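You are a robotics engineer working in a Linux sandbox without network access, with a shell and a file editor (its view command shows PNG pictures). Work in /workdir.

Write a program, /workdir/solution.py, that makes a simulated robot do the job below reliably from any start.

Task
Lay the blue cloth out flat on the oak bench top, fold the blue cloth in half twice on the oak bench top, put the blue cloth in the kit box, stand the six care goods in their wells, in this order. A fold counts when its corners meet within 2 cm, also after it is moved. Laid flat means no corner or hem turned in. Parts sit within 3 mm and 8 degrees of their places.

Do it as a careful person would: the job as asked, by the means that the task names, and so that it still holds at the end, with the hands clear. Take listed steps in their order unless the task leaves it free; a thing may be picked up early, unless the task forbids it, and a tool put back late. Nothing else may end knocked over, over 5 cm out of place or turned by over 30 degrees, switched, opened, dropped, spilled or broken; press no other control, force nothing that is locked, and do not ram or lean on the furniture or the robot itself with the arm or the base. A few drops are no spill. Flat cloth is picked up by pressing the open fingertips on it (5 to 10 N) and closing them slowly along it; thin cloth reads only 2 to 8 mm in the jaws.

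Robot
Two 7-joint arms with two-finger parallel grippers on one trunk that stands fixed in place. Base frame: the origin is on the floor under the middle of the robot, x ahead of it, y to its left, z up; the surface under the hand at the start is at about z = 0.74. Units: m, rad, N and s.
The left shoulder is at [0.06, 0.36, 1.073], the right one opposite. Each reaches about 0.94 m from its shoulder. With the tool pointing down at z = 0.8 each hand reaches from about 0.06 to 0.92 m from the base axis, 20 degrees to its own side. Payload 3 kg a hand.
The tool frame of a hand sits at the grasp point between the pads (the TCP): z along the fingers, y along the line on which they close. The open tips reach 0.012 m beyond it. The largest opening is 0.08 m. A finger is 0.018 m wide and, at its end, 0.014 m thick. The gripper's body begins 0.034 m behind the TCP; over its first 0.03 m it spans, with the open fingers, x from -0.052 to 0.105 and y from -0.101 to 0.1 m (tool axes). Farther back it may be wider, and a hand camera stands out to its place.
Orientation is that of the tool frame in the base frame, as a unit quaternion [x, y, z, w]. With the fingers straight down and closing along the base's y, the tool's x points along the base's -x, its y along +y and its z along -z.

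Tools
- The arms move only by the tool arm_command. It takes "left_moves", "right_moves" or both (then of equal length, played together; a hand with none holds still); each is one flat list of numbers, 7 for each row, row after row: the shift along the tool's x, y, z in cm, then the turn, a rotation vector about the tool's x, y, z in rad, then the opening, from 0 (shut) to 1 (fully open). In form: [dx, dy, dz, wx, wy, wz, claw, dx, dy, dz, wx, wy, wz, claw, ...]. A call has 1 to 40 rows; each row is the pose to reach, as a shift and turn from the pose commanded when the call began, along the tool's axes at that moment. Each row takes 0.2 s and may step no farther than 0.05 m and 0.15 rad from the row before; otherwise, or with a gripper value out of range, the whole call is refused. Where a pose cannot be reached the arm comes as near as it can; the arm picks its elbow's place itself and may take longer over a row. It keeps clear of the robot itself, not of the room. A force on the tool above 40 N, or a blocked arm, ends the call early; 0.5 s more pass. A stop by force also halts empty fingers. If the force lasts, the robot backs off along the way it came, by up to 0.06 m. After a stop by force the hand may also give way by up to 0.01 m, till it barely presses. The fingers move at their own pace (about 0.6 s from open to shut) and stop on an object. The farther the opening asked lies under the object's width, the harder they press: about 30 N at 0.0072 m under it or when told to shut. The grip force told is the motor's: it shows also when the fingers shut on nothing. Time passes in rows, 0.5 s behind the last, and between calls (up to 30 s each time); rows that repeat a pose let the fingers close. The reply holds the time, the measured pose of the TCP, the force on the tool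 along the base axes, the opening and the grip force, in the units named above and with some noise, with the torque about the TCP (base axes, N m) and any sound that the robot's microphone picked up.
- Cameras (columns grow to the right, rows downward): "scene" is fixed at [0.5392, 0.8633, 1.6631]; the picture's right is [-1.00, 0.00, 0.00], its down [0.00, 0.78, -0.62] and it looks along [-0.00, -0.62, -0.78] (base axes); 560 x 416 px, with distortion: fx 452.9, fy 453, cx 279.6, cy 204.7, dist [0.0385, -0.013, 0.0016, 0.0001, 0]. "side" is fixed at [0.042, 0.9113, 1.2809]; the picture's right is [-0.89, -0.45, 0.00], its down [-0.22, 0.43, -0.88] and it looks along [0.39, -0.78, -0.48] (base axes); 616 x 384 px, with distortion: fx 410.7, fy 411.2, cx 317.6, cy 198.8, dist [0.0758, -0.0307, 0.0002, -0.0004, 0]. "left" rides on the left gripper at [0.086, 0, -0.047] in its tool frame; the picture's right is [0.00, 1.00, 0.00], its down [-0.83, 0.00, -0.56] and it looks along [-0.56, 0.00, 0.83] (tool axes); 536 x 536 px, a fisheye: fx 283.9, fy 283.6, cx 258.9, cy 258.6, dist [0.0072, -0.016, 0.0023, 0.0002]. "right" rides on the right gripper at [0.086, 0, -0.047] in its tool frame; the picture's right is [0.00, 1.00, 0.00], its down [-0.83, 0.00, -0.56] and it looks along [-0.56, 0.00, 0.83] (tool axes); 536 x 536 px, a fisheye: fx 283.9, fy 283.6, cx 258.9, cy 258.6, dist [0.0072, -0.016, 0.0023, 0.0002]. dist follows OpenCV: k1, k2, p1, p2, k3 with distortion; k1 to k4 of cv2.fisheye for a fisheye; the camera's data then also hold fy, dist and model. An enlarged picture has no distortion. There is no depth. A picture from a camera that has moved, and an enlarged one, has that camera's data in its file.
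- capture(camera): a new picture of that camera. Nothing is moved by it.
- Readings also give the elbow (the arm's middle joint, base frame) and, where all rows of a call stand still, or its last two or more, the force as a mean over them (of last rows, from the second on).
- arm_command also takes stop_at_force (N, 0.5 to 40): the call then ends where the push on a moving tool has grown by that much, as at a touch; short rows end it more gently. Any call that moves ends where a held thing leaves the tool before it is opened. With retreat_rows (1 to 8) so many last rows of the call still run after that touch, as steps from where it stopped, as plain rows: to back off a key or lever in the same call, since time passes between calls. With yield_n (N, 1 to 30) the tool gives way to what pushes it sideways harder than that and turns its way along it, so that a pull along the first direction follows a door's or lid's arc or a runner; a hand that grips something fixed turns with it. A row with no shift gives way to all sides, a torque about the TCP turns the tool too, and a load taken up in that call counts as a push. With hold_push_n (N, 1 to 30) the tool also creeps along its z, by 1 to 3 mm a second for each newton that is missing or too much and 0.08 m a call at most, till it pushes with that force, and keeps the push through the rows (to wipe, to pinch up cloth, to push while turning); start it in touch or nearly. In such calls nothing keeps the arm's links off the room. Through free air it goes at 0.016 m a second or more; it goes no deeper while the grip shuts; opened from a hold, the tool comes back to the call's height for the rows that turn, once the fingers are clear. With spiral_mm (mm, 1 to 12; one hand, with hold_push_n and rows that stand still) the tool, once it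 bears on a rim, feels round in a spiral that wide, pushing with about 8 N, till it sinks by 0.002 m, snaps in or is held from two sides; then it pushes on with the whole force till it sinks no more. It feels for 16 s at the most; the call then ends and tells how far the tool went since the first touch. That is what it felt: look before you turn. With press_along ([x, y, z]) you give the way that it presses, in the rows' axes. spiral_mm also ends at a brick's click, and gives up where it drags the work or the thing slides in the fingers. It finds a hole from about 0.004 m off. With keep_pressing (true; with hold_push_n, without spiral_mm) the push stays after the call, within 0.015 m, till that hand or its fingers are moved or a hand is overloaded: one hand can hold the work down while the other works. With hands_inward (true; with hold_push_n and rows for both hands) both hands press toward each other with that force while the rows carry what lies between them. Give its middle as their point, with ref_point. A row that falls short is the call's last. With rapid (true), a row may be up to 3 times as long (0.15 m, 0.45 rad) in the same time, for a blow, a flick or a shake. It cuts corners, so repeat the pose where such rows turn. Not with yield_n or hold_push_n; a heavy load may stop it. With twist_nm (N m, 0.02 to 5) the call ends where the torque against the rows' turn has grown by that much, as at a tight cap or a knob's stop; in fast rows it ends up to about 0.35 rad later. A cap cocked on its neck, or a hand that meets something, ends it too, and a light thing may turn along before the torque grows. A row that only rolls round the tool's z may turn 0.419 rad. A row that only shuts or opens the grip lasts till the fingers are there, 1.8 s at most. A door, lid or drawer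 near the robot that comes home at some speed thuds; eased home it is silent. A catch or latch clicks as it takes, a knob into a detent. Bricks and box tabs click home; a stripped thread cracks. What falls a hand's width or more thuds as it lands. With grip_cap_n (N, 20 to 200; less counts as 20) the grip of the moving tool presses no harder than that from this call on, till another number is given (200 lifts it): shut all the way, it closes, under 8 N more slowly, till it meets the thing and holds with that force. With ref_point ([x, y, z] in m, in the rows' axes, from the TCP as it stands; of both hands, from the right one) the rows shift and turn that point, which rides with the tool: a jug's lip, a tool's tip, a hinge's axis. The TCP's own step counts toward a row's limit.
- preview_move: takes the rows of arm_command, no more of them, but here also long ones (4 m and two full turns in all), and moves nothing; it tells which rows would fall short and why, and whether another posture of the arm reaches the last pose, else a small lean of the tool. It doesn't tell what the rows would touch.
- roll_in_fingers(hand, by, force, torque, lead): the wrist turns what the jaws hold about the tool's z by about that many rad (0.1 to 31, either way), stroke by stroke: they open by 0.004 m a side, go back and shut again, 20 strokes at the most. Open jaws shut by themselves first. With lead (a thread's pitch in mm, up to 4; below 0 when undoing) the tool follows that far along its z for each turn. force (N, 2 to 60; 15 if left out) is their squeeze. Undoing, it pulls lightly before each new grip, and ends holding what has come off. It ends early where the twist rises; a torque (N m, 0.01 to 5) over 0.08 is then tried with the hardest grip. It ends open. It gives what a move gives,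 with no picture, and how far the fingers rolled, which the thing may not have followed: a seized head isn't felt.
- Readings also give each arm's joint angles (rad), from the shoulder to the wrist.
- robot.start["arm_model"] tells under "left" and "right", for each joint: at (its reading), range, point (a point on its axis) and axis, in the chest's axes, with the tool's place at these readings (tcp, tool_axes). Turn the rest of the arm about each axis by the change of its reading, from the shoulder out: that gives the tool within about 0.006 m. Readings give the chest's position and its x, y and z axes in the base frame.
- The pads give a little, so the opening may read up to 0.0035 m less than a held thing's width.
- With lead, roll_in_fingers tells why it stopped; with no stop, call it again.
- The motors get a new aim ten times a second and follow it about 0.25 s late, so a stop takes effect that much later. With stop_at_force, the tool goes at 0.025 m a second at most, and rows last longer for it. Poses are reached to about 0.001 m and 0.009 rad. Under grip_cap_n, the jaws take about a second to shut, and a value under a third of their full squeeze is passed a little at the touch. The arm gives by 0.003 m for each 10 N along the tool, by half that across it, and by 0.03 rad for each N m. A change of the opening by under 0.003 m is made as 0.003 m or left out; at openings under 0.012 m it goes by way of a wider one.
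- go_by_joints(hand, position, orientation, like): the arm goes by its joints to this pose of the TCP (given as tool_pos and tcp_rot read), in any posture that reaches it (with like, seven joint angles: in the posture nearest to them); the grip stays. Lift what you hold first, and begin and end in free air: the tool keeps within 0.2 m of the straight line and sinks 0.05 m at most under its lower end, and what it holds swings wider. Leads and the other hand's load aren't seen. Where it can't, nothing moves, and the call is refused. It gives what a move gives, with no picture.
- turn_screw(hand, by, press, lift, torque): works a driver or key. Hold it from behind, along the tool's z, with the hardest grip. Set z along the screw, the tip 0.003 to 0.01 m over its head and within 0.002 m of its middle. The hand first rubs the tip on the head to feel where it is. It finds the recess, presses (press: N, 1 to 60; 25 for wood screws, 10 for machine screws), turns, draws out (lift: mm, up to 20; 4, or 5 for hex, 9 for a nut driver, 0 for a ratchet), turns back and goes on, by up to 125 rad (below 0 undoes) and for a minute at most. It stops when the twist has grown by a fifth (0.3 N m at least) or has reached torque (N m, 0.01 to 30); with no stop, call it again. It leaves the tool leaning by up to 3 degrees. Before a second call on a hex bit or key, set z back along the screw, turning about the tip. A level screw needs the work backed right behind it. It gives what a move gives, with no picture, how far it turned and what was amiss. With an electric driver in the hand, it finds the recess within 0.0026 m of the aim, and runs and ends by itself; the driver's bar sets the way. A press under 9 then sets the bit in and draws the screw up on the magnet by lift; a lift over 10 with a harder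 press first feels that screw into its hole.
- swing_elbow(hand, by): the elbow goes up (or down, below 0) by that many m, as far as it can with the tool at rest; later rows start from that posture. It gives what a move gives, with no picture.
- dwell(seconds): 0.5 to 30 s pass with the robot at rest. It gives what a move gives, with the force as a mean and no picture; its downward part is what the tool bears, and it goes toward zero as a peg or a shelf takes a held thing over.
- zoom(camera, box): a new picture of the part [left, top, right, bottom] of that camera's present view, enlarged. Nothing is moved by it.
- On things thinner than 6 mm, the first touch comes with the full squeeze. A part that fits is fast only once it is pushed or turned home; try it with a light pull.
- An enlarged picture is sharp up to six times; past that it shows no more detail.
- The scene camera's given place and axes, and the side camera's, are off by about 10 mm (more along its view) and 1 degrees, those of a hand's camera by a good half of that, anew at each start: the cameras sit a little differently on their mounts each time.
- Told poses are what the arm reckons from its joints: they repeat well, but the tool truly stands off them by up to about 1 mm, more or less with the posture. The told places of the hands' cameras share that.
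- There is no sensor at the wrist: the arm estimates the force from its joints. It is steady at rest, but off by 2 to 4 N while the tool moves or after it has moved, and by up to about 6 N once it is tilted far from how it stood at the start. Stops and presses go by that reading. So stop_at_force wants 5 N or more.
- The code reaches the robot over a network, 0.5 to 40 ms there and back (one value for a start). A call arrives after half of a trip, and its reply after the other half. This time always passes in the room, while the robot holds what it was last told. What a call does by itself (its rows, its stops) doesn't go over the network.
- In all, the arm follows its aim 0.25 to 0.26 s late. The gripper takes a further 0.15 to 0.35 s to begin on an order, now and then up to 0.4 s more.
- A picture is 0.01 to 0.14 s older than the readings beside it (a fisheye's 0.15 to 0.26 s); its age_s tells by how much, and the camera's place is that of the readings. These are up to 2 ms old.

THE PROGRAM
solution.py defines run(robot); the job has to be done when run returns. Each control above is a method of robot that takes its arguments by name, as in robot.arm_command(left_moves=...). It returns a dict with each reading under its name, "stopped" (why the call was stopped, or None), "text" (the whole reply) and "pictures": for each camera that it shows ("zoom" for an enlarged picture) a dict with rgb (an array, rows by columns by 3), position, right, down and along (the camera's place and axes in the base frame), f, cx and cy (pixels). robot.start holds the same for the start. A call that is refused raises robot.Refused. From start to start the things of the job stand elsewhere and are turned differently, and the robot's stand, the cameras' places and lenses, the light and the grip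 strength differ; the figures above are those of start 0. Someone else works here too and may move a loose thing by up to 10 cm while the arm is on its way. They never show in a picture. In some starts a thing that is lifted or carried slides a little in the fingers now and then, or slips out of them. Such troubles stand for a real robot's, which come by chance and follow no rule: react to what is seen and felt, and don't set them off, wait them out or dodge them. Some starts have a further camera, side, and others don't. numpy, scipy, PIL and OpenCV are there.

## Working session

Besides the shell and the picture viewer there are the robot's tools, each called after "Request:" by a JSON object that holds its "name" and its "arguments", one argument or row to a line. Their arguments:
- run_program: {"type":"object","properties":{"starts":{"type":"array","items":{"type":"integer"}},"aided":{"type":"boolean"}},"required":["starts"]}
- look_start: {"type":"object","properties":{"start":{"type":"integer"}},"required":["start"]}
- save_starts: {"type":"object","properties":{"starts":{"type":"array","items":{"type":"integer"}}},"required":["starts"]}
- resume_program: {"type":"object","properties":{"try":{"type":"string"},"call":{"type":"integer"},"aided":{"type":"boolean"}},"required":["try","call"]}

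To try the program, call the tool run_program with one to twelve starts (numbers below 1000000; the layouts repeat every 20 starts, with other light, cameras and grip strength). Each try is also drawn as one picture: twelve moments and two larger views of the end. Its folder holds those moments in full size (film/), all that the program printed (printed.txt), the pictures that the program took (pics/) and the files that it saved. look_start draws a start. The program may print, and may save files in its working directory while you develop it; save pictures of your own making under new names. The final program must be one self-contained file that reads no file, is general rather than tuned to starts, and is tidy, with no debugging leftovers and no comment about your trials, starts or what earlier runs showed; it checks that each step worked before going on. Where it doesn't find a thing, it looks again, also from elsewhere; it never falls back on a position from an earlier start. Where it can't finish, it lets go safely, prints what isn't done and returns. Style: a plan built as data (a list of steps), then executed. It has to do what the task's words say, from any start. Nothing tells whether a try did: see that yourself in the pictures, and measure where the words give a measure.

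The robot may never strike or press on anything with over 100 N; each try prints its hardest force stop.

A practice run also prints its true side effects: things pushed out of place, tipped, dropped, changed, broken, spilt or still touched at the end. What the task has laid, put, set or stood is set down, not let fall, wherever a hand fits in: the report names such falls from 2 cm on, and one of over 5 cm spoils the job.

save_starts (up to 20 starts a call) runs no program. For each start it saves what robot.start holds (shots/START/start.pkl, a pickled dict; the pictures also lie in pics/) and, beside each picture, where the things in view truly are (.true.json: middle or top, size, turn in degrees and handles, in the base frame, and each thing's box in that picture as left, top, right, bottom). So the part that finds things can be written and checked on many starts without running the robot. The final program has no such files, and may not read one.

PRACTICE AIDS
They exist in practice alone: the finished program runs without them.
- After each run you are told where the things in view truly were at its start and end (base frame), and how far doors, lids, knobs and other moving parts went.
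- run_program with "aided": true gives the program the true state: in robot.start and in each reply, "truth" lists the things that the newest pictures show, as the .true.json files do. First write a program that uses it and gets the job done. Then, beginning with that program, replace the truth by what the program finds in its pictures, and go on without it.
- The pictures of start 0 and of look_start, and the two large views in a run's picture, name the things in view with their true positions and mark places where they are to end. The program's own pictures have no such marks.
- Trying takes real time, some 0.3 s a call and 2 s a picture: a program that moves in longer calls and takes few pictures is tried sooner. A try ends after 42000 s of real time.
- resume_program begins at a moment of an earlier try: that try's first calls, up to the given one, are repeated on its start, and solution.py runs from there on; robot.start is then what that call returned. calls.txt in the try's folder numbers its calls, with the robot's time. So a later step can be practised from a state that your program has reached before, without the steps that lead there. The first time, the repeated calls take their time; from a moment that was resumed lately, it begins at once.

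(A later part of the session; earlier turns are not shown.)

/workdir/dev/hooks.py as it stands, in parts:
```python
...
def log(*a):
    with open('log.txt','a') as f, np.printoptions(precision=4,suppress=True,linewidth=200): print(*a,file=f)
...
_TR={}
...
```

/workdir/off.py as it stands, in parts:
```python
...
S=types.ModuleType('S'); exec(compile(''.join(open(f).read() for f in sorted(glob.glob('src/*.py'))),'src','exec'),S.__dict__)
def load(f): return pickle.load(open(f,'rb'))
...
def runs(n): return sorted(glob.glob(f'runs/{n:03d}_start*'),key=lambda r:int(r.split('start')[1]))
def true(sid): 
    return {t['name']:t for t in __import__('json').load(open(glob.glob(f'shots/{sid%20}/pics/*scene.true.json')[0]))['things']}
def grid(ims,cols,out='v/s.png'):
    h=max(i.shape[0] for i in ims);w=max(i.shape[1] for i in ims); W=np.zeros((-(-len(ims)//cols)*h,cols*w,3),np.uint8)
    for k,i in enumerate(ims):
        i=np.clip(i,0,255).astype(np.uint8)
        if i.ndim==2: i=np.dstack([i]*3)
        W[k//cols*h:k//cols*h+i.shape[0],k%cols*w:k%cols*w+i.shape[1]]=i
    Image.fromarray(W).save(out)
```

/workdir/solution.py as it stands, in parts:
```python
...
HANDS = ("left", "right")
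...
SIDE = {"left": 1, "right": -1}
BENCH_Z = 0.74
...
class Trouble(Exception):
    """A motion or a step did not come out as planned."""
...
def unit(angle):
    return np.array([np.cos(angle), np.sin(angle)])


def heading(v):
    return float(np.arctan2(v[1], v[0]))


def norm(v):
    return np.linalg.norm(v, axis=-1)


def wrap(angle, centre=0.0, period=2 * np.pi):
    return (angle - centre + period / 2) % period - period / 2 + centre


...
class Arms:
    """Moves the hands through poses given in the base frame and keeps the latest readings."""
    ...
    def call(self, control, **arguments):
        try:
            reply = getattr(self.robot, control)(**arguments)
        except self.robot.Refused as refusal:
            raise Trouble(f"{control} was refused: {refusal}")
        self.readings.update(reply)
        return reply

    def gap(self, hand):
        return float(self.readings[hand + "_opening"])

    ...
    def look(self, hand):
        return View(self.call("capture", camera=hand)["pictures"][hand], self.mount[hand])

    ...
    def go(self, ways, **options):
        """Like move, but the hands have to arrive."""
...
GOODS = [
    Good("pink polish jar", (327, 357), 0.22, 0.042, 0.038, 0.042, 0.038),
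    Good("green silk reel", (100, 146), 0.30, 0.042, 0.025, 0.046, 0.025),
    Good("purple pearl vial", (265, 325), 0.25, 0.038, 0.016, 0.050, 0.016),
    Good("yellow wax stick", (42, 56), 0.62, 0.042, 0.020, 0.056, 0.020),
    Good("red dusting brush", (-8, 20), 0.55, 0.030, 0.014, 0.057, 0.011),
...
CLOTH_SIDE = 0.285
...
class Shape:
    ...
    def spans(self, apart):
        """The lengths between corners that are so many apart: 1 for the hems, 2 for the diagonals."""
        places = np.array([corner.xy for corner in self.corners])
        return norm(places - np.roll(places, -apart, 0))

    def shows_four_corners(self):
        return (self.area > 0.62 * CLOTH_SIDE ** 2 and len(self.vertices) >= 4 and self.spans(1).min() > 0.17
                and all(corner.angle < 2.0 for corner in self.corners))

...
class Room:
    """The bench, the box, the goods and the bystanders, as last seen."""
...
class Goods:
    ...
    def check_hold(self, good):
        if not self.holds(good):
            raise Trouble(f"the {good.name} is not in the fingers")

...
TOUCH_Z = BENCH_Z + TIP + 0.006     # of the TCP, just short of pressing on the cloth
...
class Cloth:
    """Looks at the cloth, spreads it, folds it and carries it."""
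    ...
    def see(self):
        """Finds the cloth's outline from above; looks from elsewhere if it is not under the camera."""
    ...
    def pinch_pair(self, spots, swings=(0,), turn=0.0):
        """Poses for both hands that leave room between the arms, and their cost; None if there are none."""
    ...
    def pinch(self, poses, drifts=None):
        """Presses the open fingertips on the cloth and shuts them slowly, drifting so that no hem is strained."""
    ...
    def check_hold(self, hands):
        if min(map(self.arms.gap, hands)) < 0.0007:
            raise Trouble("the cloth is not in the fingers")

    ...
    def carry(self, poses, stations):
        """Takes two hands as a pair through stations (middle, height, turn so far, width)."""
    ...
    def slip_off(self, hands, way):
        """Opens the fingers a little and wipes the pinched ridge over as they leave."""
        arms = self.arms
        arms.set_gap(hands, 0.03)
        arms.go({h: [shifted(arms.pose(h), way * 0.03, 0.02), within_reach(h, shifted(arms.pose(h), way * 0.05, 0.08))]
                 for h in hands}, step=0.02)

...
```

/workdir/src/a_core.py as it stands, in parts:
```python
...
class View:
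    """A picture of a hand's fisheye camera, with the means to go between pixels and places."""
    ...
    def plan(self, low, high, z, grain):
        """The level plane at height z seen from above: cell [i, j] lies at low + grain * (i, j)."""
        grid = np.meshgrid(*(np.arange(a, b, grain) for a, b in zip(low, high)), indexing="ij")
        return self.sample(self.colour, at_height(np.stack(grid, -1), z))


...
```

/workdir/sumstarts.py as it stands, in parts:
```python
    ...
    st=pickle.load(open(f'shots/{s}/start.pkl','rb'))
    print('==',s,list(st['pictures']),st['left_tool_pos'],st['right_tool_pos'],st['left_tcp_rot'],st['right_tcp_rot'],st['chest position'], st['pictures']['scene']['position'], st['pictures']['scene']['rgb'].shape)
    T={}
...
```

```bash
cd /workdir && cat off.py lg.sh sh2.py t13.py t8.py; ls runs runs/011* | head -60
```

```text
import pickle,glob,sys,numpy as np,cv2,types
from PIL import Image
np.set_printoptions(precision=2,suppress=True,linewidth=200)
S=types.ModuleType('S'); exec(compile(''.join(open(f).read() for f in sorted(glob.glob('src/*.py'))),'src','exec'),S.__dict__)
def load(f): return pickle.load(open(f,'rb'))
def snaps(run,pat): return [load(f) for f in sorted(glob.glob(f'{run}/snap*{pat}*.pkl'))]
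def runs(n): return sorted(glob.glob(f'runs/{n:03d}_start*'),key=lambda r:int(r.split('start')[1]))
def true(sid): 
    return {t['name']:t for t in __import__('json').load(open(glob.glob(f'shots/{sid%20}/pics/*scene.true.json')[0]))['things']}
def grid(ims,cols,out='v/s.png'):
    h=max(i.shape[0] for i in ims);w=max(i.shape[1] for i in ims); W=np.zeros((-(-len(ims)//cols)*h,cols*w,3),np.uint8)
    for k,i in enumerate(ims):
        i=np.clip(i,0,255).astype(np.uint8)
        if i.ndim==2: i=np.dstack([i]*3)
        W[k//cols*h:k//cols*h+i.shape[0],k%cols*w:k%cols*w+i.shape[1]]=i
    Image.fromarray(W).save(out)
#!/bin/sh
# lg.sh RUN START : non-call lines of a log
grep -v '^#\|^left_\|^right_\|^left\|^righ' runs/$1_start$2/log.txt | sed 's/np.float64//g; s/Pose(.*yaw=(\(.\{5\}\).*lean_x=(\(.\{5\}\).*lean_y=(\(.\{5\}\).*gap[^)]*)/yaw \1 \2 \3/' | cut -c1-${3:-170}
from off import *
# sh2.py cols size run:snap ...
cols,size=int(sys.argv[1]),int(sys.argv[2]); ims=[]
for a in sys.argv[3:]:
    r,ns=a.split(':')
    for n in ns.split(','):
        f=glob.glob(f'runs/{r.replace("/","_start")}/snap{int(n):03d}*')[0]; im=np.asarray(load(f)['pic']['rgb']); im=cv2.resize(im,(size,size*im.shape[0]//im.shape[1]),interpolation=cv2.INTER_AREA).copy()
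        cv2.putText(im,f'{r}:{n}',(4,14),0,.45,(255,255,0),1); ims.append(im)
grid(ims,cols)
from off import *
import re
# t13.py cols size run/start:tag,tag ... : plan of the higher camera with true corners and planned pinches
cols=int(sys.argv[1]); N=int(sys.argv[2]); half=float(sys.argv[3]); ims=[]
for a in sys.argv[4:]:
    r,tags=a.split(':'); run=f'runs/{r.replace("/","_start")}'; L=open(run+'/log.txt').read().split('\n')
    for tag in tags.split(','):
        ds=[load(f) for f in sorted(glob.glob(f'{run}/snap*_see{tag}_*.pkl'))[-2:]]
        if not ds: continue
        ds=[d for d in ds if d['cloth']] or ds
        d=max(ds,key=lambda d:-d['pic']['along'][2]+d['pic']['position'][2]); v=S.View(d['pic'],d['mount'])
        c=np.array(d['cloth']['own_corners']); m=np.array(d['cloth']['corners'])[:,:2].mean(0); g=2*half/N
        p=np.ascontiguousarray(np.clip(v.plan(m-half,m+half,.742,g)[::-1,::-1]*1.25,0,255).astype(np.uint8))[:N,:N].copy()
        U=lambda q:(int(N-(q[1]-m[1]+half)/g),int(N-(q[0]-m[0]+half)/g))
        for j,q in enumerate(c): cv2.circle(p,U(q),2,(255,0,0),-1); cv2.putText(p,f'{j}:{(q[2]-.74)*1000:.0f}',(min(U(q)[0]+4,N-36),U(q)[1]-4),0,.38,(120,0,0),1)
        for i in [i for i,l in enumerate(L) if l.startswith(f'SHAPE {tag} ')][:1]:
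          for l in L[i+1:]:
            if l.startswith('SHAPE'): break
            if l.startswith('R2'):
                for mm in re.findall(r'\[([^\[\]]*)\]\)',l):
                    a=S.Pose(*map(float,mm.split(','))); w=S.unit(a.yaw+np.pi/2)*a.gap/2
                    cv2.line(p,U(S.xy_of(a)+w),U(S.xy_of(a)-w),(0,0,0),1)
        cv2.putText(p,f'{r}:{tag} {d["cloth"]["lies_open"]}',(4,14),0,.45,(0,0,0),1); ims.append(p)
grid(ims,cols)
from off import *
r=sys.argv[1]; name=sys.argv[2]; last=None
for f in sorted(glob.glob(r+'/snap*.pkl')):
    d=load(f); t=[t for t in d['truth'] if t['name'].startswith(name)]
    s=(t[0]['centre'],t[0]['tilt']) if t else None
    if s!=last: print(f.split('/')[-1],d['st']['clock'],s)
    last=s
runs:
002_start0
003_start0
003_start1
003_start2
003_start3
004_start0
004_start1
004_start11
004_start2
004_start3
004_start4
004_start6
004_start7
004_start9
005_start0
005_start1
005_start2
005_start3
005_start4
005_start5
005_start6
005_start7
006_start0
006_start1
006_start11
006_start12
006_start15
006_start16
006_start17
006_start2
006_start3
006_start5
006_start7
006_start8
007_start12
007_start16
007_start2
007_start4
007_start6
007_start7
007_start8
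007_start9
008_start0
008_start1
008_start11
008_start12
008_start13
008_start16
008_start2
008_start3
008_start4
008_start5
008_start7
008_start8
009_start8
010_start8
011_start0
011_start1
011_start10
```

```bash
cd /workdir && ./lg.sh 011 2 | tail -30; python3 - <<'E'
from off import *
import json
t=true(2)
for k,v in t.items():
    if 'cloth' in k or 'box' in k or 'bay' in k or 'compartment' in k: print(k,json.dumps(v)[:900])
print(list(t))
E
ls runs/011_start2 | head -80
```

```text
edges [ 0.2407  0.9377 -0.6888  0.5091] bay [ 0.5042 -0.2702] work [0.5275 0.08  ]
aim yellow wax stick aslant [-0.75  0.5 ] hue [-6.   -2.75] true [-1.2446  0.8262] [0.8494 0.     0.    ] free 0.049000000000000044 score 0.6442610621452332
SHAPE 0 area 0.248 frame [157 188] miss 61 | open 0.26 top 0.797 [ 86  58 161 122 120 102]
  pair 3.51 [0.5729 0.3602] [0.5427 0.1703] 0.87 0.6 0.03
R2 [array([ 0.5716,  0.3373,  0.758 , -1.6278, -0.    , -0.    ,  0.044 ]), array([0.5445, 0.1942, 0.758 , 1.4948, 0.    , 0.    , 0.044 ])]
pinched {'left': 0.0022, 'right': 0.0022}
stretched 0.246 [-0.6 -1.7 -0.8] [-1.7  1.9  0.8] [0.0022, 0.0022]
SHAPE 1 area 0.923 frame [278 289] miss 18 [278 276 264 262] [381 382] | open 0.93 top 0.752 [279 278 268 266 386 385]
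PULL
SHAPE 2 area 0.93 frame [280 295] miss 20 [274 278 272 273] [398 378] | open 0.94 top 0.748 [275 280 279 276 403 382]
PULL
SHAPE 3 area 0.989 frame [288 288] miss 8 [286 282 280 282] [395 404] | open 0.99 top 0.744 [287 284 283 286 399 408]
pinched {'left': 0.0022, 'right': 0.0022}
SHAPE f1 area 0.501 frame [144 290] miss 6 | open 0.5 top 0.754 [289   7 282   4 283 288]
pinched {'right': 0.0018}
SHAPE f2 area 0.265 frame [147 204] miss 61 | open 0.27 top 0.787 [152 104  12  94  96 106]
pinched {'right': 0.0025}
SHAPE box area 0.265 frame [147 204] miss 61 | open 0.21 top 0.793 [ 19 113  76  61  97  65]
blue cloth {"name": "blue cloth", "centre": [0.53, 0.279, 0.759], "corners": [[0.633, 0.274, 0.751], [0.576, 0.364, 0.741], [0.459, 0.334, 0.76], [0.544, 0.169, 0.749]], "top_z": 0.797, "own_corners": [[0.459, 0.334, 0.76], [0.521, 0.277, 0.74], [0.5, 0.222, 0.742], [0.576, 0.364, 0.741]], "lies_open": 0.26, "box": [180, 243, 254, 311]}
kit box {"name": "kit box", "top": [0.5, -0.268, 0.744], "size": [0.184, 0.182], "yaw": -90.0}
navy kit box {"name": "navy kit box", "centre": [0.5, -0.32, 0.753], "size": [0.296, 0.19, 0.026], "yaw": -90.0, "tilt": 0, "foot_top_z": [0.74, 0.766], "box": [217, 105, 278, 162]}
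['blue cloth', 'oak bench top', 'kit box', 'teal wash bottle', 'yellow wax stick', 'pink polish jar', 'red dusting brush', 'green silk reel', 'purple pearl vial', 'navy kit box']
calls.txt
film
film.png
log.txt
pics
printed.txt
snap001_survey_left.pkl
snap002_survey_right.pkl
snap003_survey_left.pkl
snap004_survey_right.pkl
snap005_survey_left.pkl
snap006_survey_right.pkl
snap007_survey_left.pkl
snap008_survey_right.pkl
snap009_survey_right.pkl
snap010_survey_right.pkl
snap011_survey_right.pkl
snap012_survey_right.pkl
snap013_survey_right.pkl
snap014_aside_right.pkl
snap015_aside_right.pkl
snap016_aside_right.pkl
snap017_aside_right.pkl
snap018_see0_left.pkl
snap019_see0_right.pkl
snap020_see1_right.pkl
snap021_see1_left.pkl
snap022_see2_right.pkl
snap023_see2_left.pkl
snap024_see3_right.pkl
snap025_see3_left.pkl
snap026_f1_scene.pkl
snap027_see_f1_right.pkl
snap028_see_f1_left.pkl
snap029_f2_scene.pkl
snap030_f2_right.pkl
snap031_see_f2_right.pkl
snap032_see_f2_left.pkl
snap033_box_scene.pkl
snap034_box_right.pkl
snap035_see_box_right.pkl
solution.py
```

View /workdir/start0/pics/000_scene.png

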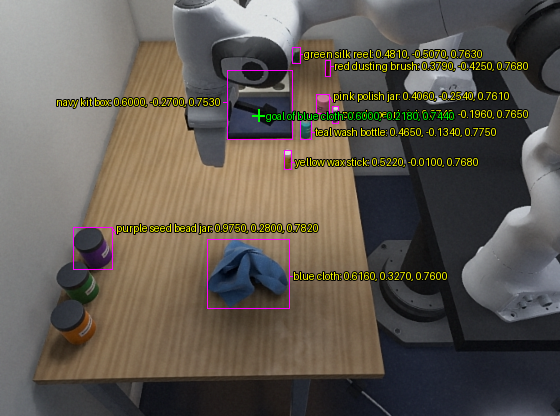

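```bash
cd /workdir && python3 - <<'E'
from off import *
for s in range(20):
    t=true(s); b=t['kit box']['top']; print(s,b[:2],t['kit box']['yaw'],'left dist',round(float(np.hypot(b[0]-.06,b[1]-.36)),3),'right',round(float(np.hypot(b[0]-.06,b[1]+.36)),3),end=' | ' if s%2==0 else '\n')
ims=[]
for r in runs(11):
    for pat in ('_f1_scene','_f2_scene','_box_scene'):
        fs=[f for f in sorted(glob.glob(r+f'/snap*{pat}.pkl')) if 'see' not in f.split('/')[-1]]
        if fs and len(ims)<12:
            d=load(fs[0]); c=d['cloth']
            if not c: continue
            l,t,rr,b=c['box']; cx,cy=(l+rr)//2,(t+b)//2
            im=np.pad(np.asarray(d['pic']['rgb']),((80,80),(80,80),(0,0)))[cy+10:cy+150,cx+10:cx+150]
            im=cv2.resize(im,(330,330),interpolation=cv2.INTER_CUBIC); cv2.putText(im,r[-7:]+pat,(4,14),0,.45,(255,255,0),1); ims.append(im)
grid(ims,3)
E
```

```text
0 [0.6, -0.218] -90.0 left dist 0.791 right 0.558 | 1 [0.65, -0.318] -90.0 left dist 0.899 right 0.591
2 [0.5, -0.268] -90.0 left dist 0.767 right 0.45 | 3 [0.6, -0.168] -90.0 left dist 0.755 right 0.573
4 [0.65, -0.268] -90.0 left dist 0.862 right 0.597 | 5 [0.55, -0.118] -90.0 left dist 0.685 right 0.547
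6 [0.5, -0.268] -90.0 left dist 0.767 right 0.45 | 7 [0.5, -0.268] -90.0 left dist 0.767 right 0.45
8 [0.45, -0.118] -90.0 left dist 0.617 right 0.459 | 9 [0.55, -0.268] -90.0 left dist 0.797 right 0.499
10 [0.65, -0.318] -90.0 left dist 0.899 right 0.591 | 11 [0.55, -0.318] -90.0 left dist 0.837 right 0.492
12 [0.7, -0.168] -90.0 left dist 0.83 right 0.668 | 13 [0.7, -0.218] -90.0 left dist 0.862 right 0.656
14 [0.6, -0.268] -90.0 left dist 0.828 right 0.548 | 15 [0.7, -0.218] -90.0 left dist 0.862 right 0.656
16 [0.55, -0.368] -90.0 left dist 0.878 right 0.49 | 17 [0.55, -0.118] -90.0 left dist 0.685 right 0.547
18 [0.6, -0.168] -90.0 left dist 0.755 right 0.573 | 19 [0.55, -0.268] -90.0 left dist 0.797 right 0.499Traceback (most recent call last):
  File "<stdin>", line 11, in <module>
KeyError: 'box'
```

View /workdir/v/s.png

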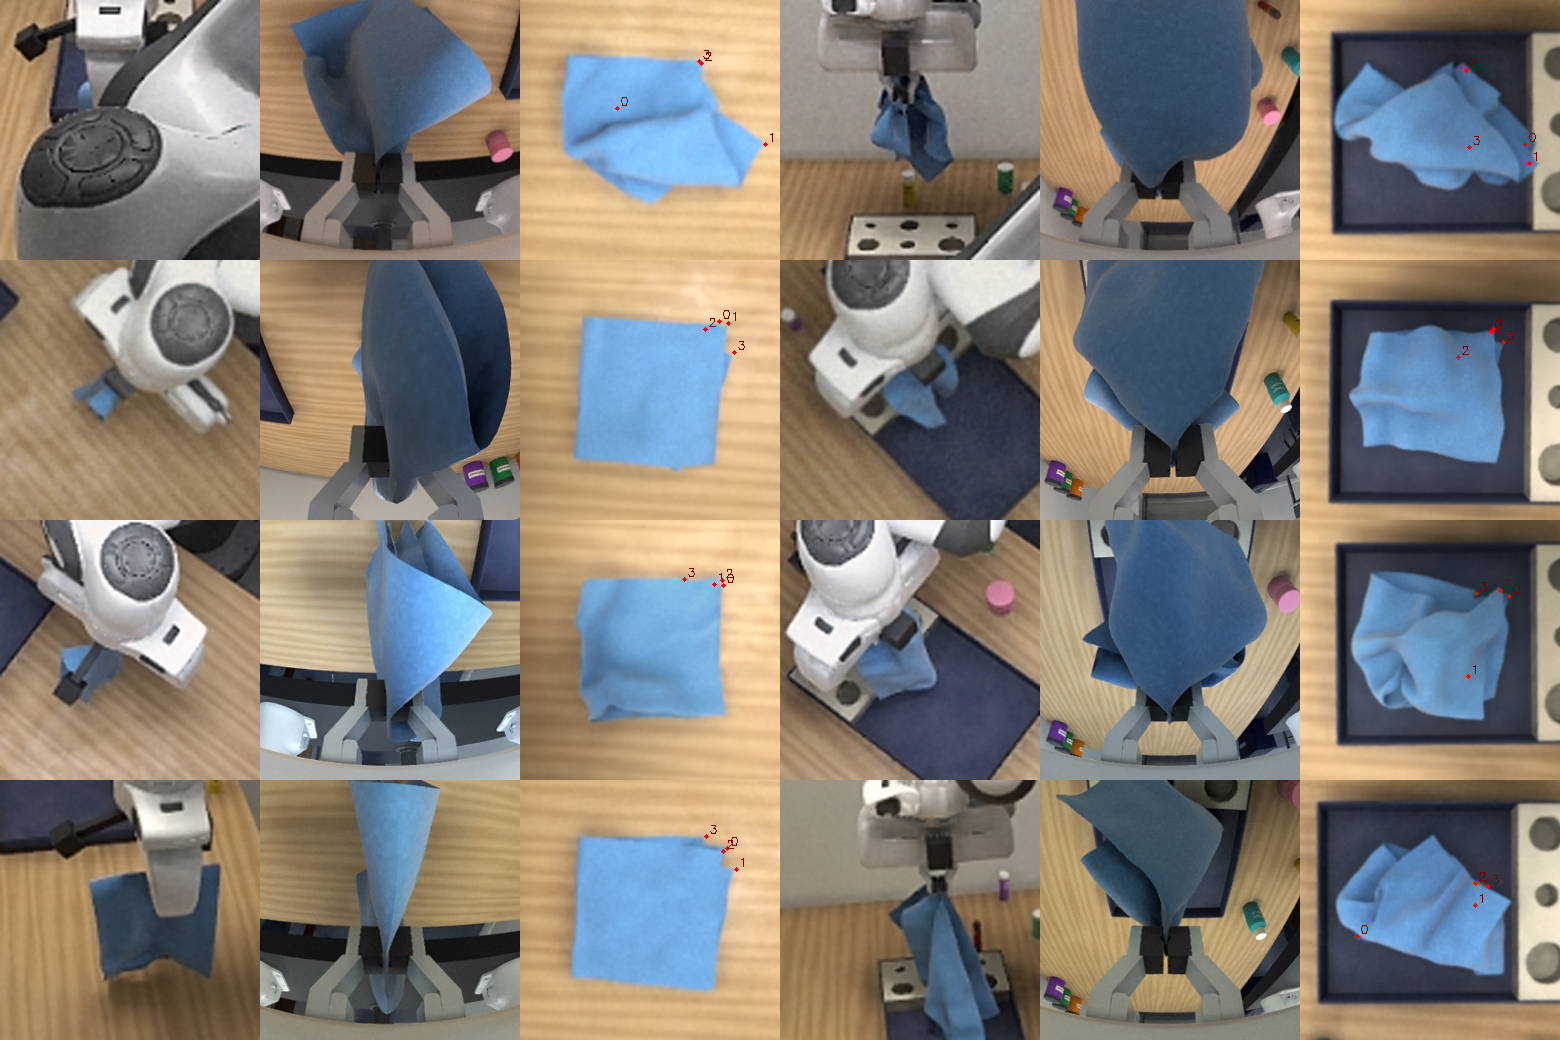

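```bash
cd /workdir && cat > dev/res.py <<'E'

def report(tag,s=None):
    t=_TR['blue cloth']; c=np.array(t['own_corners'])
    log('SHAPE',tag,*(('area',round(s.area/CLOTH_SIDE**2,3),'frame',np.int32(norm(np.array(s.sides))*1000),'miss',int(s.missing*1000),*((np.int32(s.spans(1)*1000),np.int32(s.spans(2)[:2]*1000)) if s.shows_four_corners() else ())) if s else ()),'| open',t['lies_open'],'top',t['top_z'],np.int32([1000*norm(c[i]-c[j]) for i,j in((0,1),(1,2),(2,3),(3,0),(0,2),(1,3))]),np.int32(np.round((c-c.mean(0))[:,:2]*1000)).tolist())
def rebuild(robot,base,gaps=None):
    import glob,re
    a=Arms(robot); room=Room(a); d=f'/workdir/runs/{base}'
    for h in HANDS: a.mount[h]=_pickle.load(open(sorted(glob.glob(f'{d}/snap*see*_{h}.pkl'))[-1],'rb'))['mount']
    l=[l for l in open(d+'/log.txt') if l.startswith('edges')][0]; v=np.array(list(map(float,re.findall(r'-?\d+\.\d*',l))))
    room.edges,room.bay,room.work=v[:4],v[4:6],v[6:8]; a.walls=(v[1]+.005,v[2]-.005)
    room.wells={g:room.bay+[0,-.145] for g in GOODS}
    for f in sorted(glob.glob(f'{d}/snap*.pkl')):
        for t in _pickle.load(open(f,'rb'))['truth'] or []: _TR[t['name']]=t
    room.goods={g:np.array(_TR[g.name]['centre'][:2]) for g in GOODS}
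    C=Cloth(a,room); C.shape=True
    a.asked_gap={h:a.gap(h) if a.gap(h)>.01 else 0.0 for h in HANDS}
    return a,room,C
E
cat > build.sh <<'E'
#!/bin/sh
cd /workdir; F=""; for n in "$@"; do F="$F dev/$n.py"; done; cat src/[a-y]*.py dev/hooks.py $F > solution.py; python3 -c "import solution"
E
cat > dev/e10.py <<'E'
def fold(self,centre,across,pair_end,facing,end,gap,bias):
    arms=self.arms; turn=wrap(pair_end-heading(across)); width=norm(across); way=unit(facing)
    centre=centre-bias*unit(facing-turn)
    found=self.pinch_pair([(centre+SIDE[h]*across/2,heading(across),gap) for h in HANDS])
    if not found: raise Trouble('no pair')
    poses=found[1]; log('FOLD',[np.array(p) for p in poses.values()],turn)
    self.pinch(poses)
    top=BENCH_Z+CLOTH_SIDE/2+.02; start=end-way*.20
    arms.go(self.carry(poses,[(centre,top,0,width)]+[(centre+(start-centre)*k,top,turn*k,width) for k in(.33,.67,1)]),step=.025,rest=2)
    self.check_hold(HANDS)
    arms.call('capture',camera='scene'); arms.look('right'); arms.look('left')
    arms.go(self.carry(poses,[(end-.02*way,TOUCH_Z+.012,turn,width),(end,TOUCH_Z+.004,turn,width)]),step=.025)
    self.slip_off(HANDS,way)
def run(robot):
    a,room,C=rebuild(robot,'011_start2'); work=room.work
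    TAG[0]='see3'; s=C.see(); report(3,s)
    across=max(s.sides,key=lambda side:abs(side[1])); across=across*np.sign(across[1])*(1-.044/norm(across))
    TAG[0]='f1'; fold(C,s.centre,across,0.0,-np.pi/2,work+[0,-.07],.044,.003)
    TAG[0]='see_f1'; s=C.see(); report('f1',s)
    across=s.sides[0]*np.sign(s.sides[0][1]); across=across*.106/norm(across)
    TAG[0]='f2'; fold(C,s.centre,across,np.pi/2,0.0,np.array([room.bay[0]+.065,work[1]]),.06,.003)
    TAG[0]='see_f2'; s=C.see(); report('f2',s)
E
./build.sh res e10; python3 - <<'E'
from off import *
import solution as Z
class R: pass
a=R(); a.walls=(.94,-.69); room=Z.Room(a); room.bay=np.array([.504,-.27]); room.wells={g:room.bay+[0,-.145] for g in Z.GOODS}; room.work=np.array([.5275,.08])
C=Z.Cloth(a,room)
for w in(.10,.106,.11):
  c=np.array([.5275,.075]); print(w,C.pinch_pair([(c+Z.SIDE[h]*np.array([0,w/2]),np.pi/2,.06) for h in Z.HANDS]))
E
```

```text
0.1 None
0.106 (0.6127517798759143, {'left': Pose(x=np.float64(0.5275), y=np.float64(0.128), z=0.758, yaw=-1.5707963267948977, lean_x=np.float64(-3.146972054003367e-16), lean_y=np.float64(-0.3), gap=0.06), 'right': Pose(x=np.float64(0.5275), y=np.float64(0.022), z=0.758, yaw=1.5707963267948963, lean_x=np.float64(8.49830834647197e-17), lean_y=np.float64(0.3), gap=0.06)})
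0.11 (0.6129320566194714, {'left': Pose(x=np.float64(0.5275), y=np.float64(0.13), z=0.758, yaw=-1.5707963267948961, lean_x=np.float64(1.5159646494222909e-16), lean_y=np.float64(-0.3), gap=0.06), 'right': Pose(x=np.float64(0.5275), y=np.float64(0.019999999999999997), z=0.758, yaw=1.5707963267948966, lean_x=np.float64(1.8369701987210297e-17), lean_y=np.float64(0.3), gap=0.06)})
```

Request:
{"name": "resume_program", "arguments": {
  "try": "011_start2",
  "call": 66,
  "aided": true
}}

```text
start 2: the program ran to its end; ended at 170 s after 31 calls; force stops 0; side effects: none; picture: runs/012_start2/film.png
truly, at the start (base frame, m): blue cloth middle [0.53, 0.279, 0.759], its own corners [[0.459, 0.334, 0.76], [0.521, 0.277, 0.74], [0.5, 0.222, 0.742], [0.576, 0.364, 0.741]], 26% lying open; oak bench top top [0.59, -0.09, 0.74], turned -90.0 degrees; kit box top [0.5, -0.268, 0.744], turned -90.0 degrees; teal wash bottle middle [0.283, -0.321, 0.775], turned 44.0 degrees; yellow wax stick middle [0.377, -0.058, 0.768], turned -34.0 degrees; pink polish jar middle [0.299, -0.205, 0.761], turned 108.0 degrees; red dusting brush middle [0.355, -0.404, 0.768], turned 11.0 degrees; green silk reel middle [0.36, -0.578, 0.763], turned 87.0 degrees; purple pearl vial middle [0.33, -0.513, 0.765], turned -81.0 degrees; navy kit box middle [0.5, -0.32, 0.753], turned -90.0 degrees
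truly, at the end (base frame, m): blue cloth middle [0.515, 0.059, 0.747], its own corners [[0.446, 0.107, 0.741], [0.451, 0.134, 0.743], [0.422, 0.084, 0.751], [0.449, 0.054, 0.741]], 29% lying open; oak bench top top [0.59, -0.09, 0.74], turned -90.0 degrees; kit box top [0.5, -0.268, 0.744], turned -90.0 degrees; teal wash bottle middle [0.283, -0.321, 0.775], turned 44.0 degrees; yellow wax stick middle [0.511, -0.538, 0.768], turned -98.0 degrees; pink polish jar middle [0.299, -0.205, 0.761], turned 108.0 degrees; red dusting brush middle [0.355, -0.404, 0.768], turned 11.0 degrees; green silk reel middle [0.36, -0.578, 0.763], turned 87.0 degrees; purple pearl vial middle [0.33, -0.513, 0.765], turned -81.0 degrees; purple seed bead jar middle [0.875, 0.23, 0.782], turned -81.0 degrees
```

```bash
cd /workdir && ./lg.sh 012 2 250; tail -3 runs/012_start2/calls.txt | cut -c1-150; ls runs/012_start2; cat > t14.py <<'E'
from off import *
# t14.py cols size run/start[:n,n] ... : all (or the numbered) snaps; 'see' snaps and the last one as plans with true corners
cols=int(sys.argv[1]); N=int(sys.argv[2]); ims=[]
for a in sys.argv[3:]:
    r,_,ns=a.partition(':'); run=f'runs/{r.replace("/","_start")}'
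    for f in sorted(glob.glob(run+'/snap*.pkl')):
        name=f.split('/')[-1][4:-4]; n=int(name[:3])
        if ns and str(n) not in ns.split(','): continue
        if not ns and 'see' in name and name.endswith('left'): continue
        d=load(f); rgb=np.asarray(d['pic']['rgb'])
        if 'see' in name and d['cloth'] and d['mount'] is not None:
            v=S.View(d['pic'],d['mount']); c=np.array(d['cloth']['own_corners']); k=np.array(d['cloth']['corners'])[:,:2]; m=(k.max(0)+k.min(0))/2
            half=max(.12,(k.max(0)-k.min(0)).max()/2+.025); g=2*half/N
            p=np.ascontiguousarray(np.clip(v.plan(m-half,m+half,.744,g)[::-1,::-1]*1.25,0,255).astype(np.uint8))[:N,:N].copy()
            U=lambda q:(int(N-(q[1]-m[1]+half)/g),int(N-(q[0]-m[0]+half)/g))
            for j,q in enumerate(c): cv2.circle(p,U(q),2,(255,0,0),-1); cv2.putText(p,f'{j}',(U(q)[0]+3,U(q)[1]-3),0,.38,(160,0,0),1)
        elif name.endswith(('scene','side')):
            P=d['pic']; q=np.array(d['cloth']['centre'] if d['cloth'] else d['st']['right_tool_pos'])-P['position']; z=q@P['along']
            u,w=int(P['cx']+P['f']*q@P['right']/z),int(P['cy']+P['f']*q@P['down']/z)
            p=cv2.resize(np.pad(rgb,((200,200),(200,200),(0,0)))[w+115:w+285,u+115:u+285],(N,N),interpolation=cv2.INTER_CUBIC)
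        else: p=cv2.resize(rgb,(N,N),interpolation=cv2.INTER_AREA)
        cv2.putText(p,f'{r}:{name}',(4,14),0,.42,(255,255,0),1); ims.append(p)
grid(ims,cols)
E
python3 t14.py 5 300 012/2
```

```text
SHAPE 3 area 0.985 frame [287 288] miss 8 [285 282 278 282] [394 403] | open 0.99 top 0.744 [287 284 283 286 399 408] [[-163, 116], [-118, -168], [162, -114], [119, 165]]
FOLD [array([ 0.5353,  0.2018,  0.758 , -1.4014,  0.    , -0.    ,  0.044 ]), array([ 0.5764, -0.0388,  0.758 ,  1.7402, -0.    ,  0.    ,  0.044 ])] -1.7401952743530273
pinched {'left': 0.0022, 'right': 0.0022}
SHAPE f1 area 0.521 frame [152 297] miss 14 | open 0.52 top 0.754 [287  15 283  29 298 272] [[150, -11], [-137, 4], [-148, -7], [135, 14]]
FOLD [array([ 0.5267,  0.1185,  0.758 , -1.5503,  0.0062, -0.2999,  0.06  ]), array([ 0.5288,  0.0125,  0.758 ,  1.5913, -0.0062,  0.2999,  0.06  ])] -0.020543142161097094
pinched {'left': 0.0022, 'right': 0.0025}
SHAPE f2 area 0.29 frame [169 169] miss 35 | open 0.29 top 0.781 [27 58 41 53 34 80] [[4, 12], [9, 39], [-20, -11], [7, -41]]
95 169.6 s arm_command
96 169.6 s capture
97 169.9 s capture
calls.txt
film
film.png
log.txt
pics
printed.txt
snap001_see3_right.pkl
snap002_see3_left.pkl
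snap003_f1_scene.pkl
snap004_f1_right.pkl
snap005_f1_left.pkl
snap006_see_f1_right.pkl
snap007_see_f1_left.pkl
snap008_f2_scene.pkl
snap009_f2_right.pkl
snap010_f2_left.pkl
snap011_see_f2_right.pkl
snap012_see_f2_left.pkl
solution.py
```

View /workdir/v/s.png

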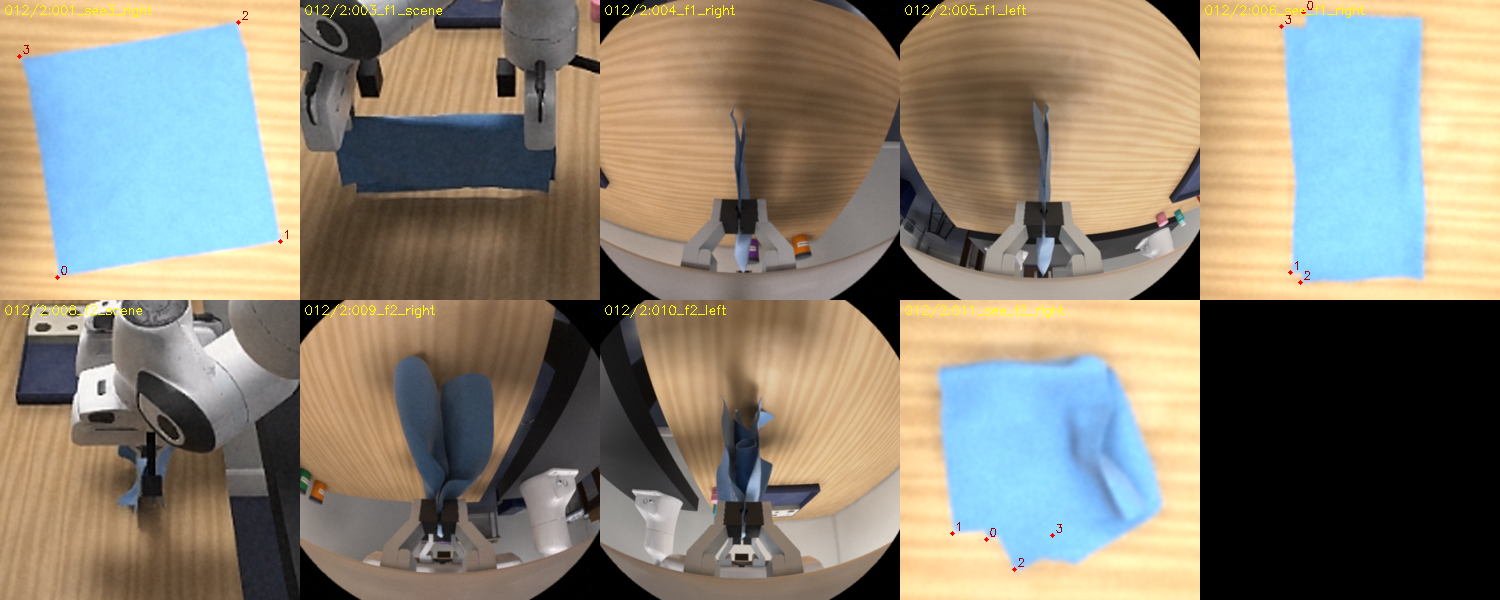

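```bash
cd /workdir && python3 - <<'E'
from off import *
ims=[]
for n in (4,5,9,10):
    d=load(glob.glob(f'runs/012_start2/snap{n:03d}*')[0]); im=np.asarray(d['pic']['rgb'])[80:500,150:360]
    ims.append(cv2.resize(np.clip(im*1.5,0,255).astype(np.uint8),None,fx=1.9,fy=1.9,interpolation=cv2.INTER_CUBIC)); print(d['cloth']['own_corners'] if d['cloth'] else None,d['st']['left_tool_pos'],d['st']['right_tool_pos'])
grid(ims,4)
E
grep -n -B1 -A9 'SHAPE 3' runs/011_start2/log.txt | cut -c1-260; grep -A8 'SHAPE 3' runs/012_start2/log.txt | cut -c1-260
```

```text
[[0.677, 0.222, 0.776], [0.394, 0.22, 0.76], [0.385, 0.2, 0.762], [0.664, 0.209, 0.748]] [0.6504, 0.2108, 0.9028] [0.4047, 0.2091, 0.9013]
[[0.677, 0.223, 0.776], [0.394, 0.219, 0.76], [0.385, 0.201, 0.762], [0.664, 0.208, 0.748]] [0.6504, 0.2108, 0.9028] [0.4047, 0.2091, 0.9013]
[[0.389, 0.119, 0.761], [0.342, 0.134, 0.781], [0.356, 0.087, 0.746], [0.416, 0.072, 0.741]] [0.3692, 0.1321, 0.903] [0.3692, 0.0266, 0.903]
[[0.39, 0.119, 0.761], [0.344, 0.134, 0.781], [0.357, 0.087, 0.746], [0.416, 0.072, 0.741]] [0.3692, 0.1321, 0.903] [0.3692, 0.0266, 0.903]
77-#66 snap25 left see3 ([[0.396, 0.202, 0.741], [0.442, -0.082, 0.744], [0.722, -0.029, 0.741], [0.678, 0.251, 0.741]], 0.99, 0.744)
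78:SHAPE 3 area 0.989 frame [288 288] miss 8 [286 282 280 282] [395 404] | open 0.99 top 0.744 [287 284 283 286 399 408]
79-#67  n=13  real=517 clk=114.8 L=[0.538, 0.2022, 0.7692, -1.4023, -0.0013, -0.0015] F=[-0.2, 2.2, 0.0] o=0.0439 g=0.1 R=[0.5815, -0.0373, 0.7705, 1.7393, 0.0054, 0.0033] F=[-1.2, -1.5, 1.3] o=0.0436 g=0.1
80-#68  n=2  real=521 clk=115.7 L=[0.5386, 0.2037, 0.7584, -1.3995, -0.0013, -0.0015] F=[-0.3, 1.3, 0.4] o=0.0439 g=0.0 R=[0.5797, -0.0379, 0.7574, 1.7449, -0.0026, -0.0031] F=[-1.9, -0.7, -0.8] o=0.0436 g=0.1
81-#69  n=16 {'hold_push_n': 7} real=570 clk=121.2 L=[0.5392, 0.2018, 0.7537, -1.3966, 0.0026, 0.0031] F=[0.1, 1.1, 7.0] o=0.0022 g=29.2 R=[0.5813, -0.0373, 0.7535, 1.7478, 0.0054, 0.0033] F=[-1.8, -0.2, 7.1] o=0.0022 g=28.7
82-#70  n=2  real=582 clk=122.3 L=[0.538, 0.2023, 0.7801, -1.3938, -0.0002, 0.0028] F=[-0.5, -0.2, 0.4] o=0.0022 g=29.5 R=[0.5809, -0.0378, 0.7804, 1.7478, 0.0013, 0.0015] F=[-1.7, -0.7, 1.7] o=0.0022 g=28.9
83-pinched {'left': 0.0022, 'right': 0.0022}
84-#71  n=11  real=609 clk=125.1 L=[0.628, 0.203, 0.9026, -1.5694, 0.0014, -0.0014] F=[-2.3, 0.5, 1.2] o=0.0022 g=28.7 R=[0.6275, -0.0426, 0.9021, 1.5708, 0.0028, 0.0] F=[-1.4, -0.4, 0.1] o=0.0022 g=28.8
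85-#72 snap26 scene f1 ([[0.617, 0.225, 0.76], [0.616, -0.061, 0.762], [0.634, -0.057, 0.762], [0.624, 0.225, 0.762]], 0.09, 0.904)
86-#73  n=10  real=637 clk=127.7 L=[0.4276, 0.2027, 0.7628, -1.5765, -0.0042, -0.0014] F=[-1.2, 1.4, 0.6] o=0.0022 g=29.3 R=[0.4265, -0.0415, 0.763, 1.568, -0.0028, 0.0] F=[-0.9, 0.2, 3.3] o=0.0022 g=29.4
87-#74  n=1  real=645 clk=128.8 L=[0.4273, 0.2026, 0.7628, -1.5765, -0.0042, -0.0014] F=[-1.3, 1.4, 0.5] o=0.0299 g=0.1 R=[0.4266, -0.0414, 0.7631, 1.568, -0.0028, 0.0] F=[-1.2, 0.1, 3.1] o=0.0299 g=0.0
SHAPE 3 area 0.985 frame [287 288] miss 8 [285 282 278 282] [394 403] | open 0.99 top 0.744 [287 284 283 286 399 408] [[-163, 116], [-118, -168], [162, -114], [119, 165]]
FOLD [array([ 0.5353,  0.2018,  0.758 , -1.4014,  0.    , -0.    ,  0.044 ]), array([ 0.5764, -0.0388,  0.758 ,  1.7402, -0.    ,  0.    ,  0.044 ])] -1.7401952743530273
#4  n=13  real=414 clk=117.2 L=[0.5369, 0.2018, 0.7699, -1.3966, -0.0013, -0.0015] F=[-1.4, 1.3, -0.1] o=0.0439 g=0.0 R=[0.5762, -0.0383, 0.7701, 1.7449, 0.0002, -0.0028] F=[-1.4, -0.7, 0.2] o=0.0436 g=0.1
#5  n=2  real=418 clk=118.2 L=[0.5352, 0.202, 0.7579, -1.3979, -0.0013, -0.0015] F=[-0.3, 1.5, -0.9] o=0.0439 g=0.1 R=[0.5764, -0.039, 0.7582, 1.7365, 0.0008, 0.0072] F=[-0.9, -1.2, 0.7] o=0.0436 g=0.1
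#6  n=16 {'hold_push_n': 7} real=477 clk=124.4 L=[0.536, 0.2014, 0.7536, -1.4079, 0.0067, 0.0048] F=[-1.5, 1.5, 7.3] o=0.0022 g=28.8 R=[0.5778, -0.038, 0.7533, 1.7393, 0.0, 0.0] F=[-1.9, -0.1, 7.3] o=0.0022 g=28.9
#7  n=2  real=491 clk=125.3 L=[0.5354, 0.2022, 0.7806, -1.4079, 0.0039, 0.0046] F=[-1.6, 1.1, -1.0] o=0.0022 g=29.3 R=[0.576, -0.0388, 0.7787, 1.7393, -0.0069, -0.002] F=[-1.9, -0.1, -0.6] o=0.0022 g=28.9
pinched {'left': 0.0022, 'right': 0.0022}
#8  n=22  real=565 clk=131.0 L=[0.6504, 0.2108, 0.9028, -3.1356, -0.006, -0.008] F=[-1.3, 2.8, -0.8] o=0.0022 g=28.7 R=[0.4047, 0.2091, 0.9013, 0.006, 0.006, 0.004] F=[-0.3, -0.6, 1.0] o=0.0022 g=29.0
#9 snap3 scene f1 ([[0.677, 0.221, 0.776], [0.394, 0.22, 0.76], [0.385, 0.2, 0.762], [0.664, 0.208, 0.748]], 0.08, 0.902)
```

View /workdir/v/s.png

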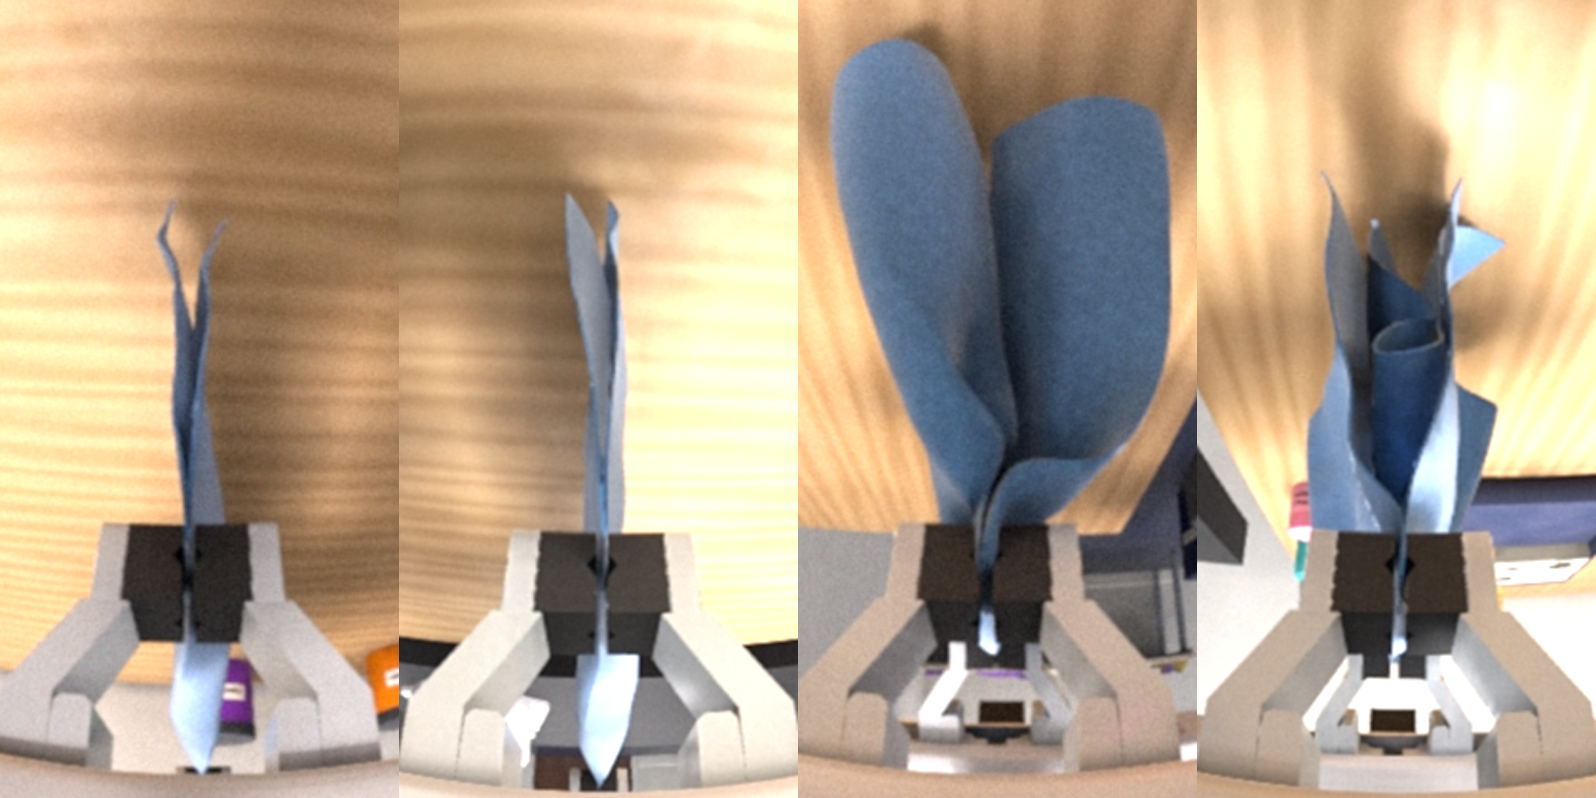

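```bash
cd /workdir && python3 - <<'E'
from off import *
for r in runs(11):
    L=[l for l in open(r+'/log.txt') if l.startswith(('pinched','SHAPE f'))]
    for pat in ('f1_scene','f2_scene'):
        fs=[f for f in sorted(glob.glob(r+f'/snap*_{pat}.pkl')) if 'see' not in f.split('/')[-1]]
        if fs:
            d=load(fs[0]); c=d['cloth']
            if c: print(r[-7:],pat,np.int32(np.round((np.array(c['own_corners'])-d['st']['right_tool_pos'])*1000)).tolist(),d['st']['right_opening'])
    for l in L:
        if l.startswith('SHAPE'): print('     ',l.strip()[-50:])
E
```

```text
_start1 f1_scene [[6, 266, -143], [-21, 251, -137], [-9, -25, -135], [3, -13, -121]] 0.0018
_start1 f2_scene [[77, 14, -136], [-49, 103, -166], [42, -52, -162], [50, -17, -131]] 0.0103
      19 | open 0.48 top 0.759 [ 13 285  19 280 293 272]
      58 | open 0.29 top 0.773 [137 168 135  29 135 128]
_start2 f1_scene [[-10, 268, -142], [-11, -18, -140], [7, -14, -140], [-3, 268, -140]] 0.0022
_start2 f2_scene [[14, 106, -166], [3, -35, -166], [37, -40, -143], [57, -5, -149]] 0.0018
      s 6 | open 0.5 top 0.754 [289   7 282   4 283 288]
      61 | open 0.27 top 0.787 [152 104  12  94  96 106]
_start4 f1_scene [[-15, -20, -142], [10, -21, -140], [2, 261, -143], [-15, 261, -137]] 0.0019
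_start4 f2_scene [[64, 2, -125], [63, -30, -127], [62, 24, -131], [36, -3, -141]] 0.0026
      s 6 | open 0.5 top 0.755 [  5 285  12 285 282 288]
       miss 14 | open 0.26 top 0.764 [10 24 37 34 16 29]
_start5 f1_scene [[-11, 263, -139], [-17, -20, -138], [7, -25, -140], [7, 258, -140]] 0.0019
_start5 f2_scene [[61, 4, -142], [66, -11, -124], [66, -37, -124], [66, 11, -129]] 0.0025
      s 7 | open 0.5 top 0.756 [285   7 284  11 288 281]
       miss 11 | open 0.24 top 0.793 [ 9 11 38 39  8 30]Traceback (most recent call last):
  File "<stdin>", line 3, in <module>
FileNotFoundError: [Errno 2] No such file or directory: 'runs/011_start6/log.txt'
```

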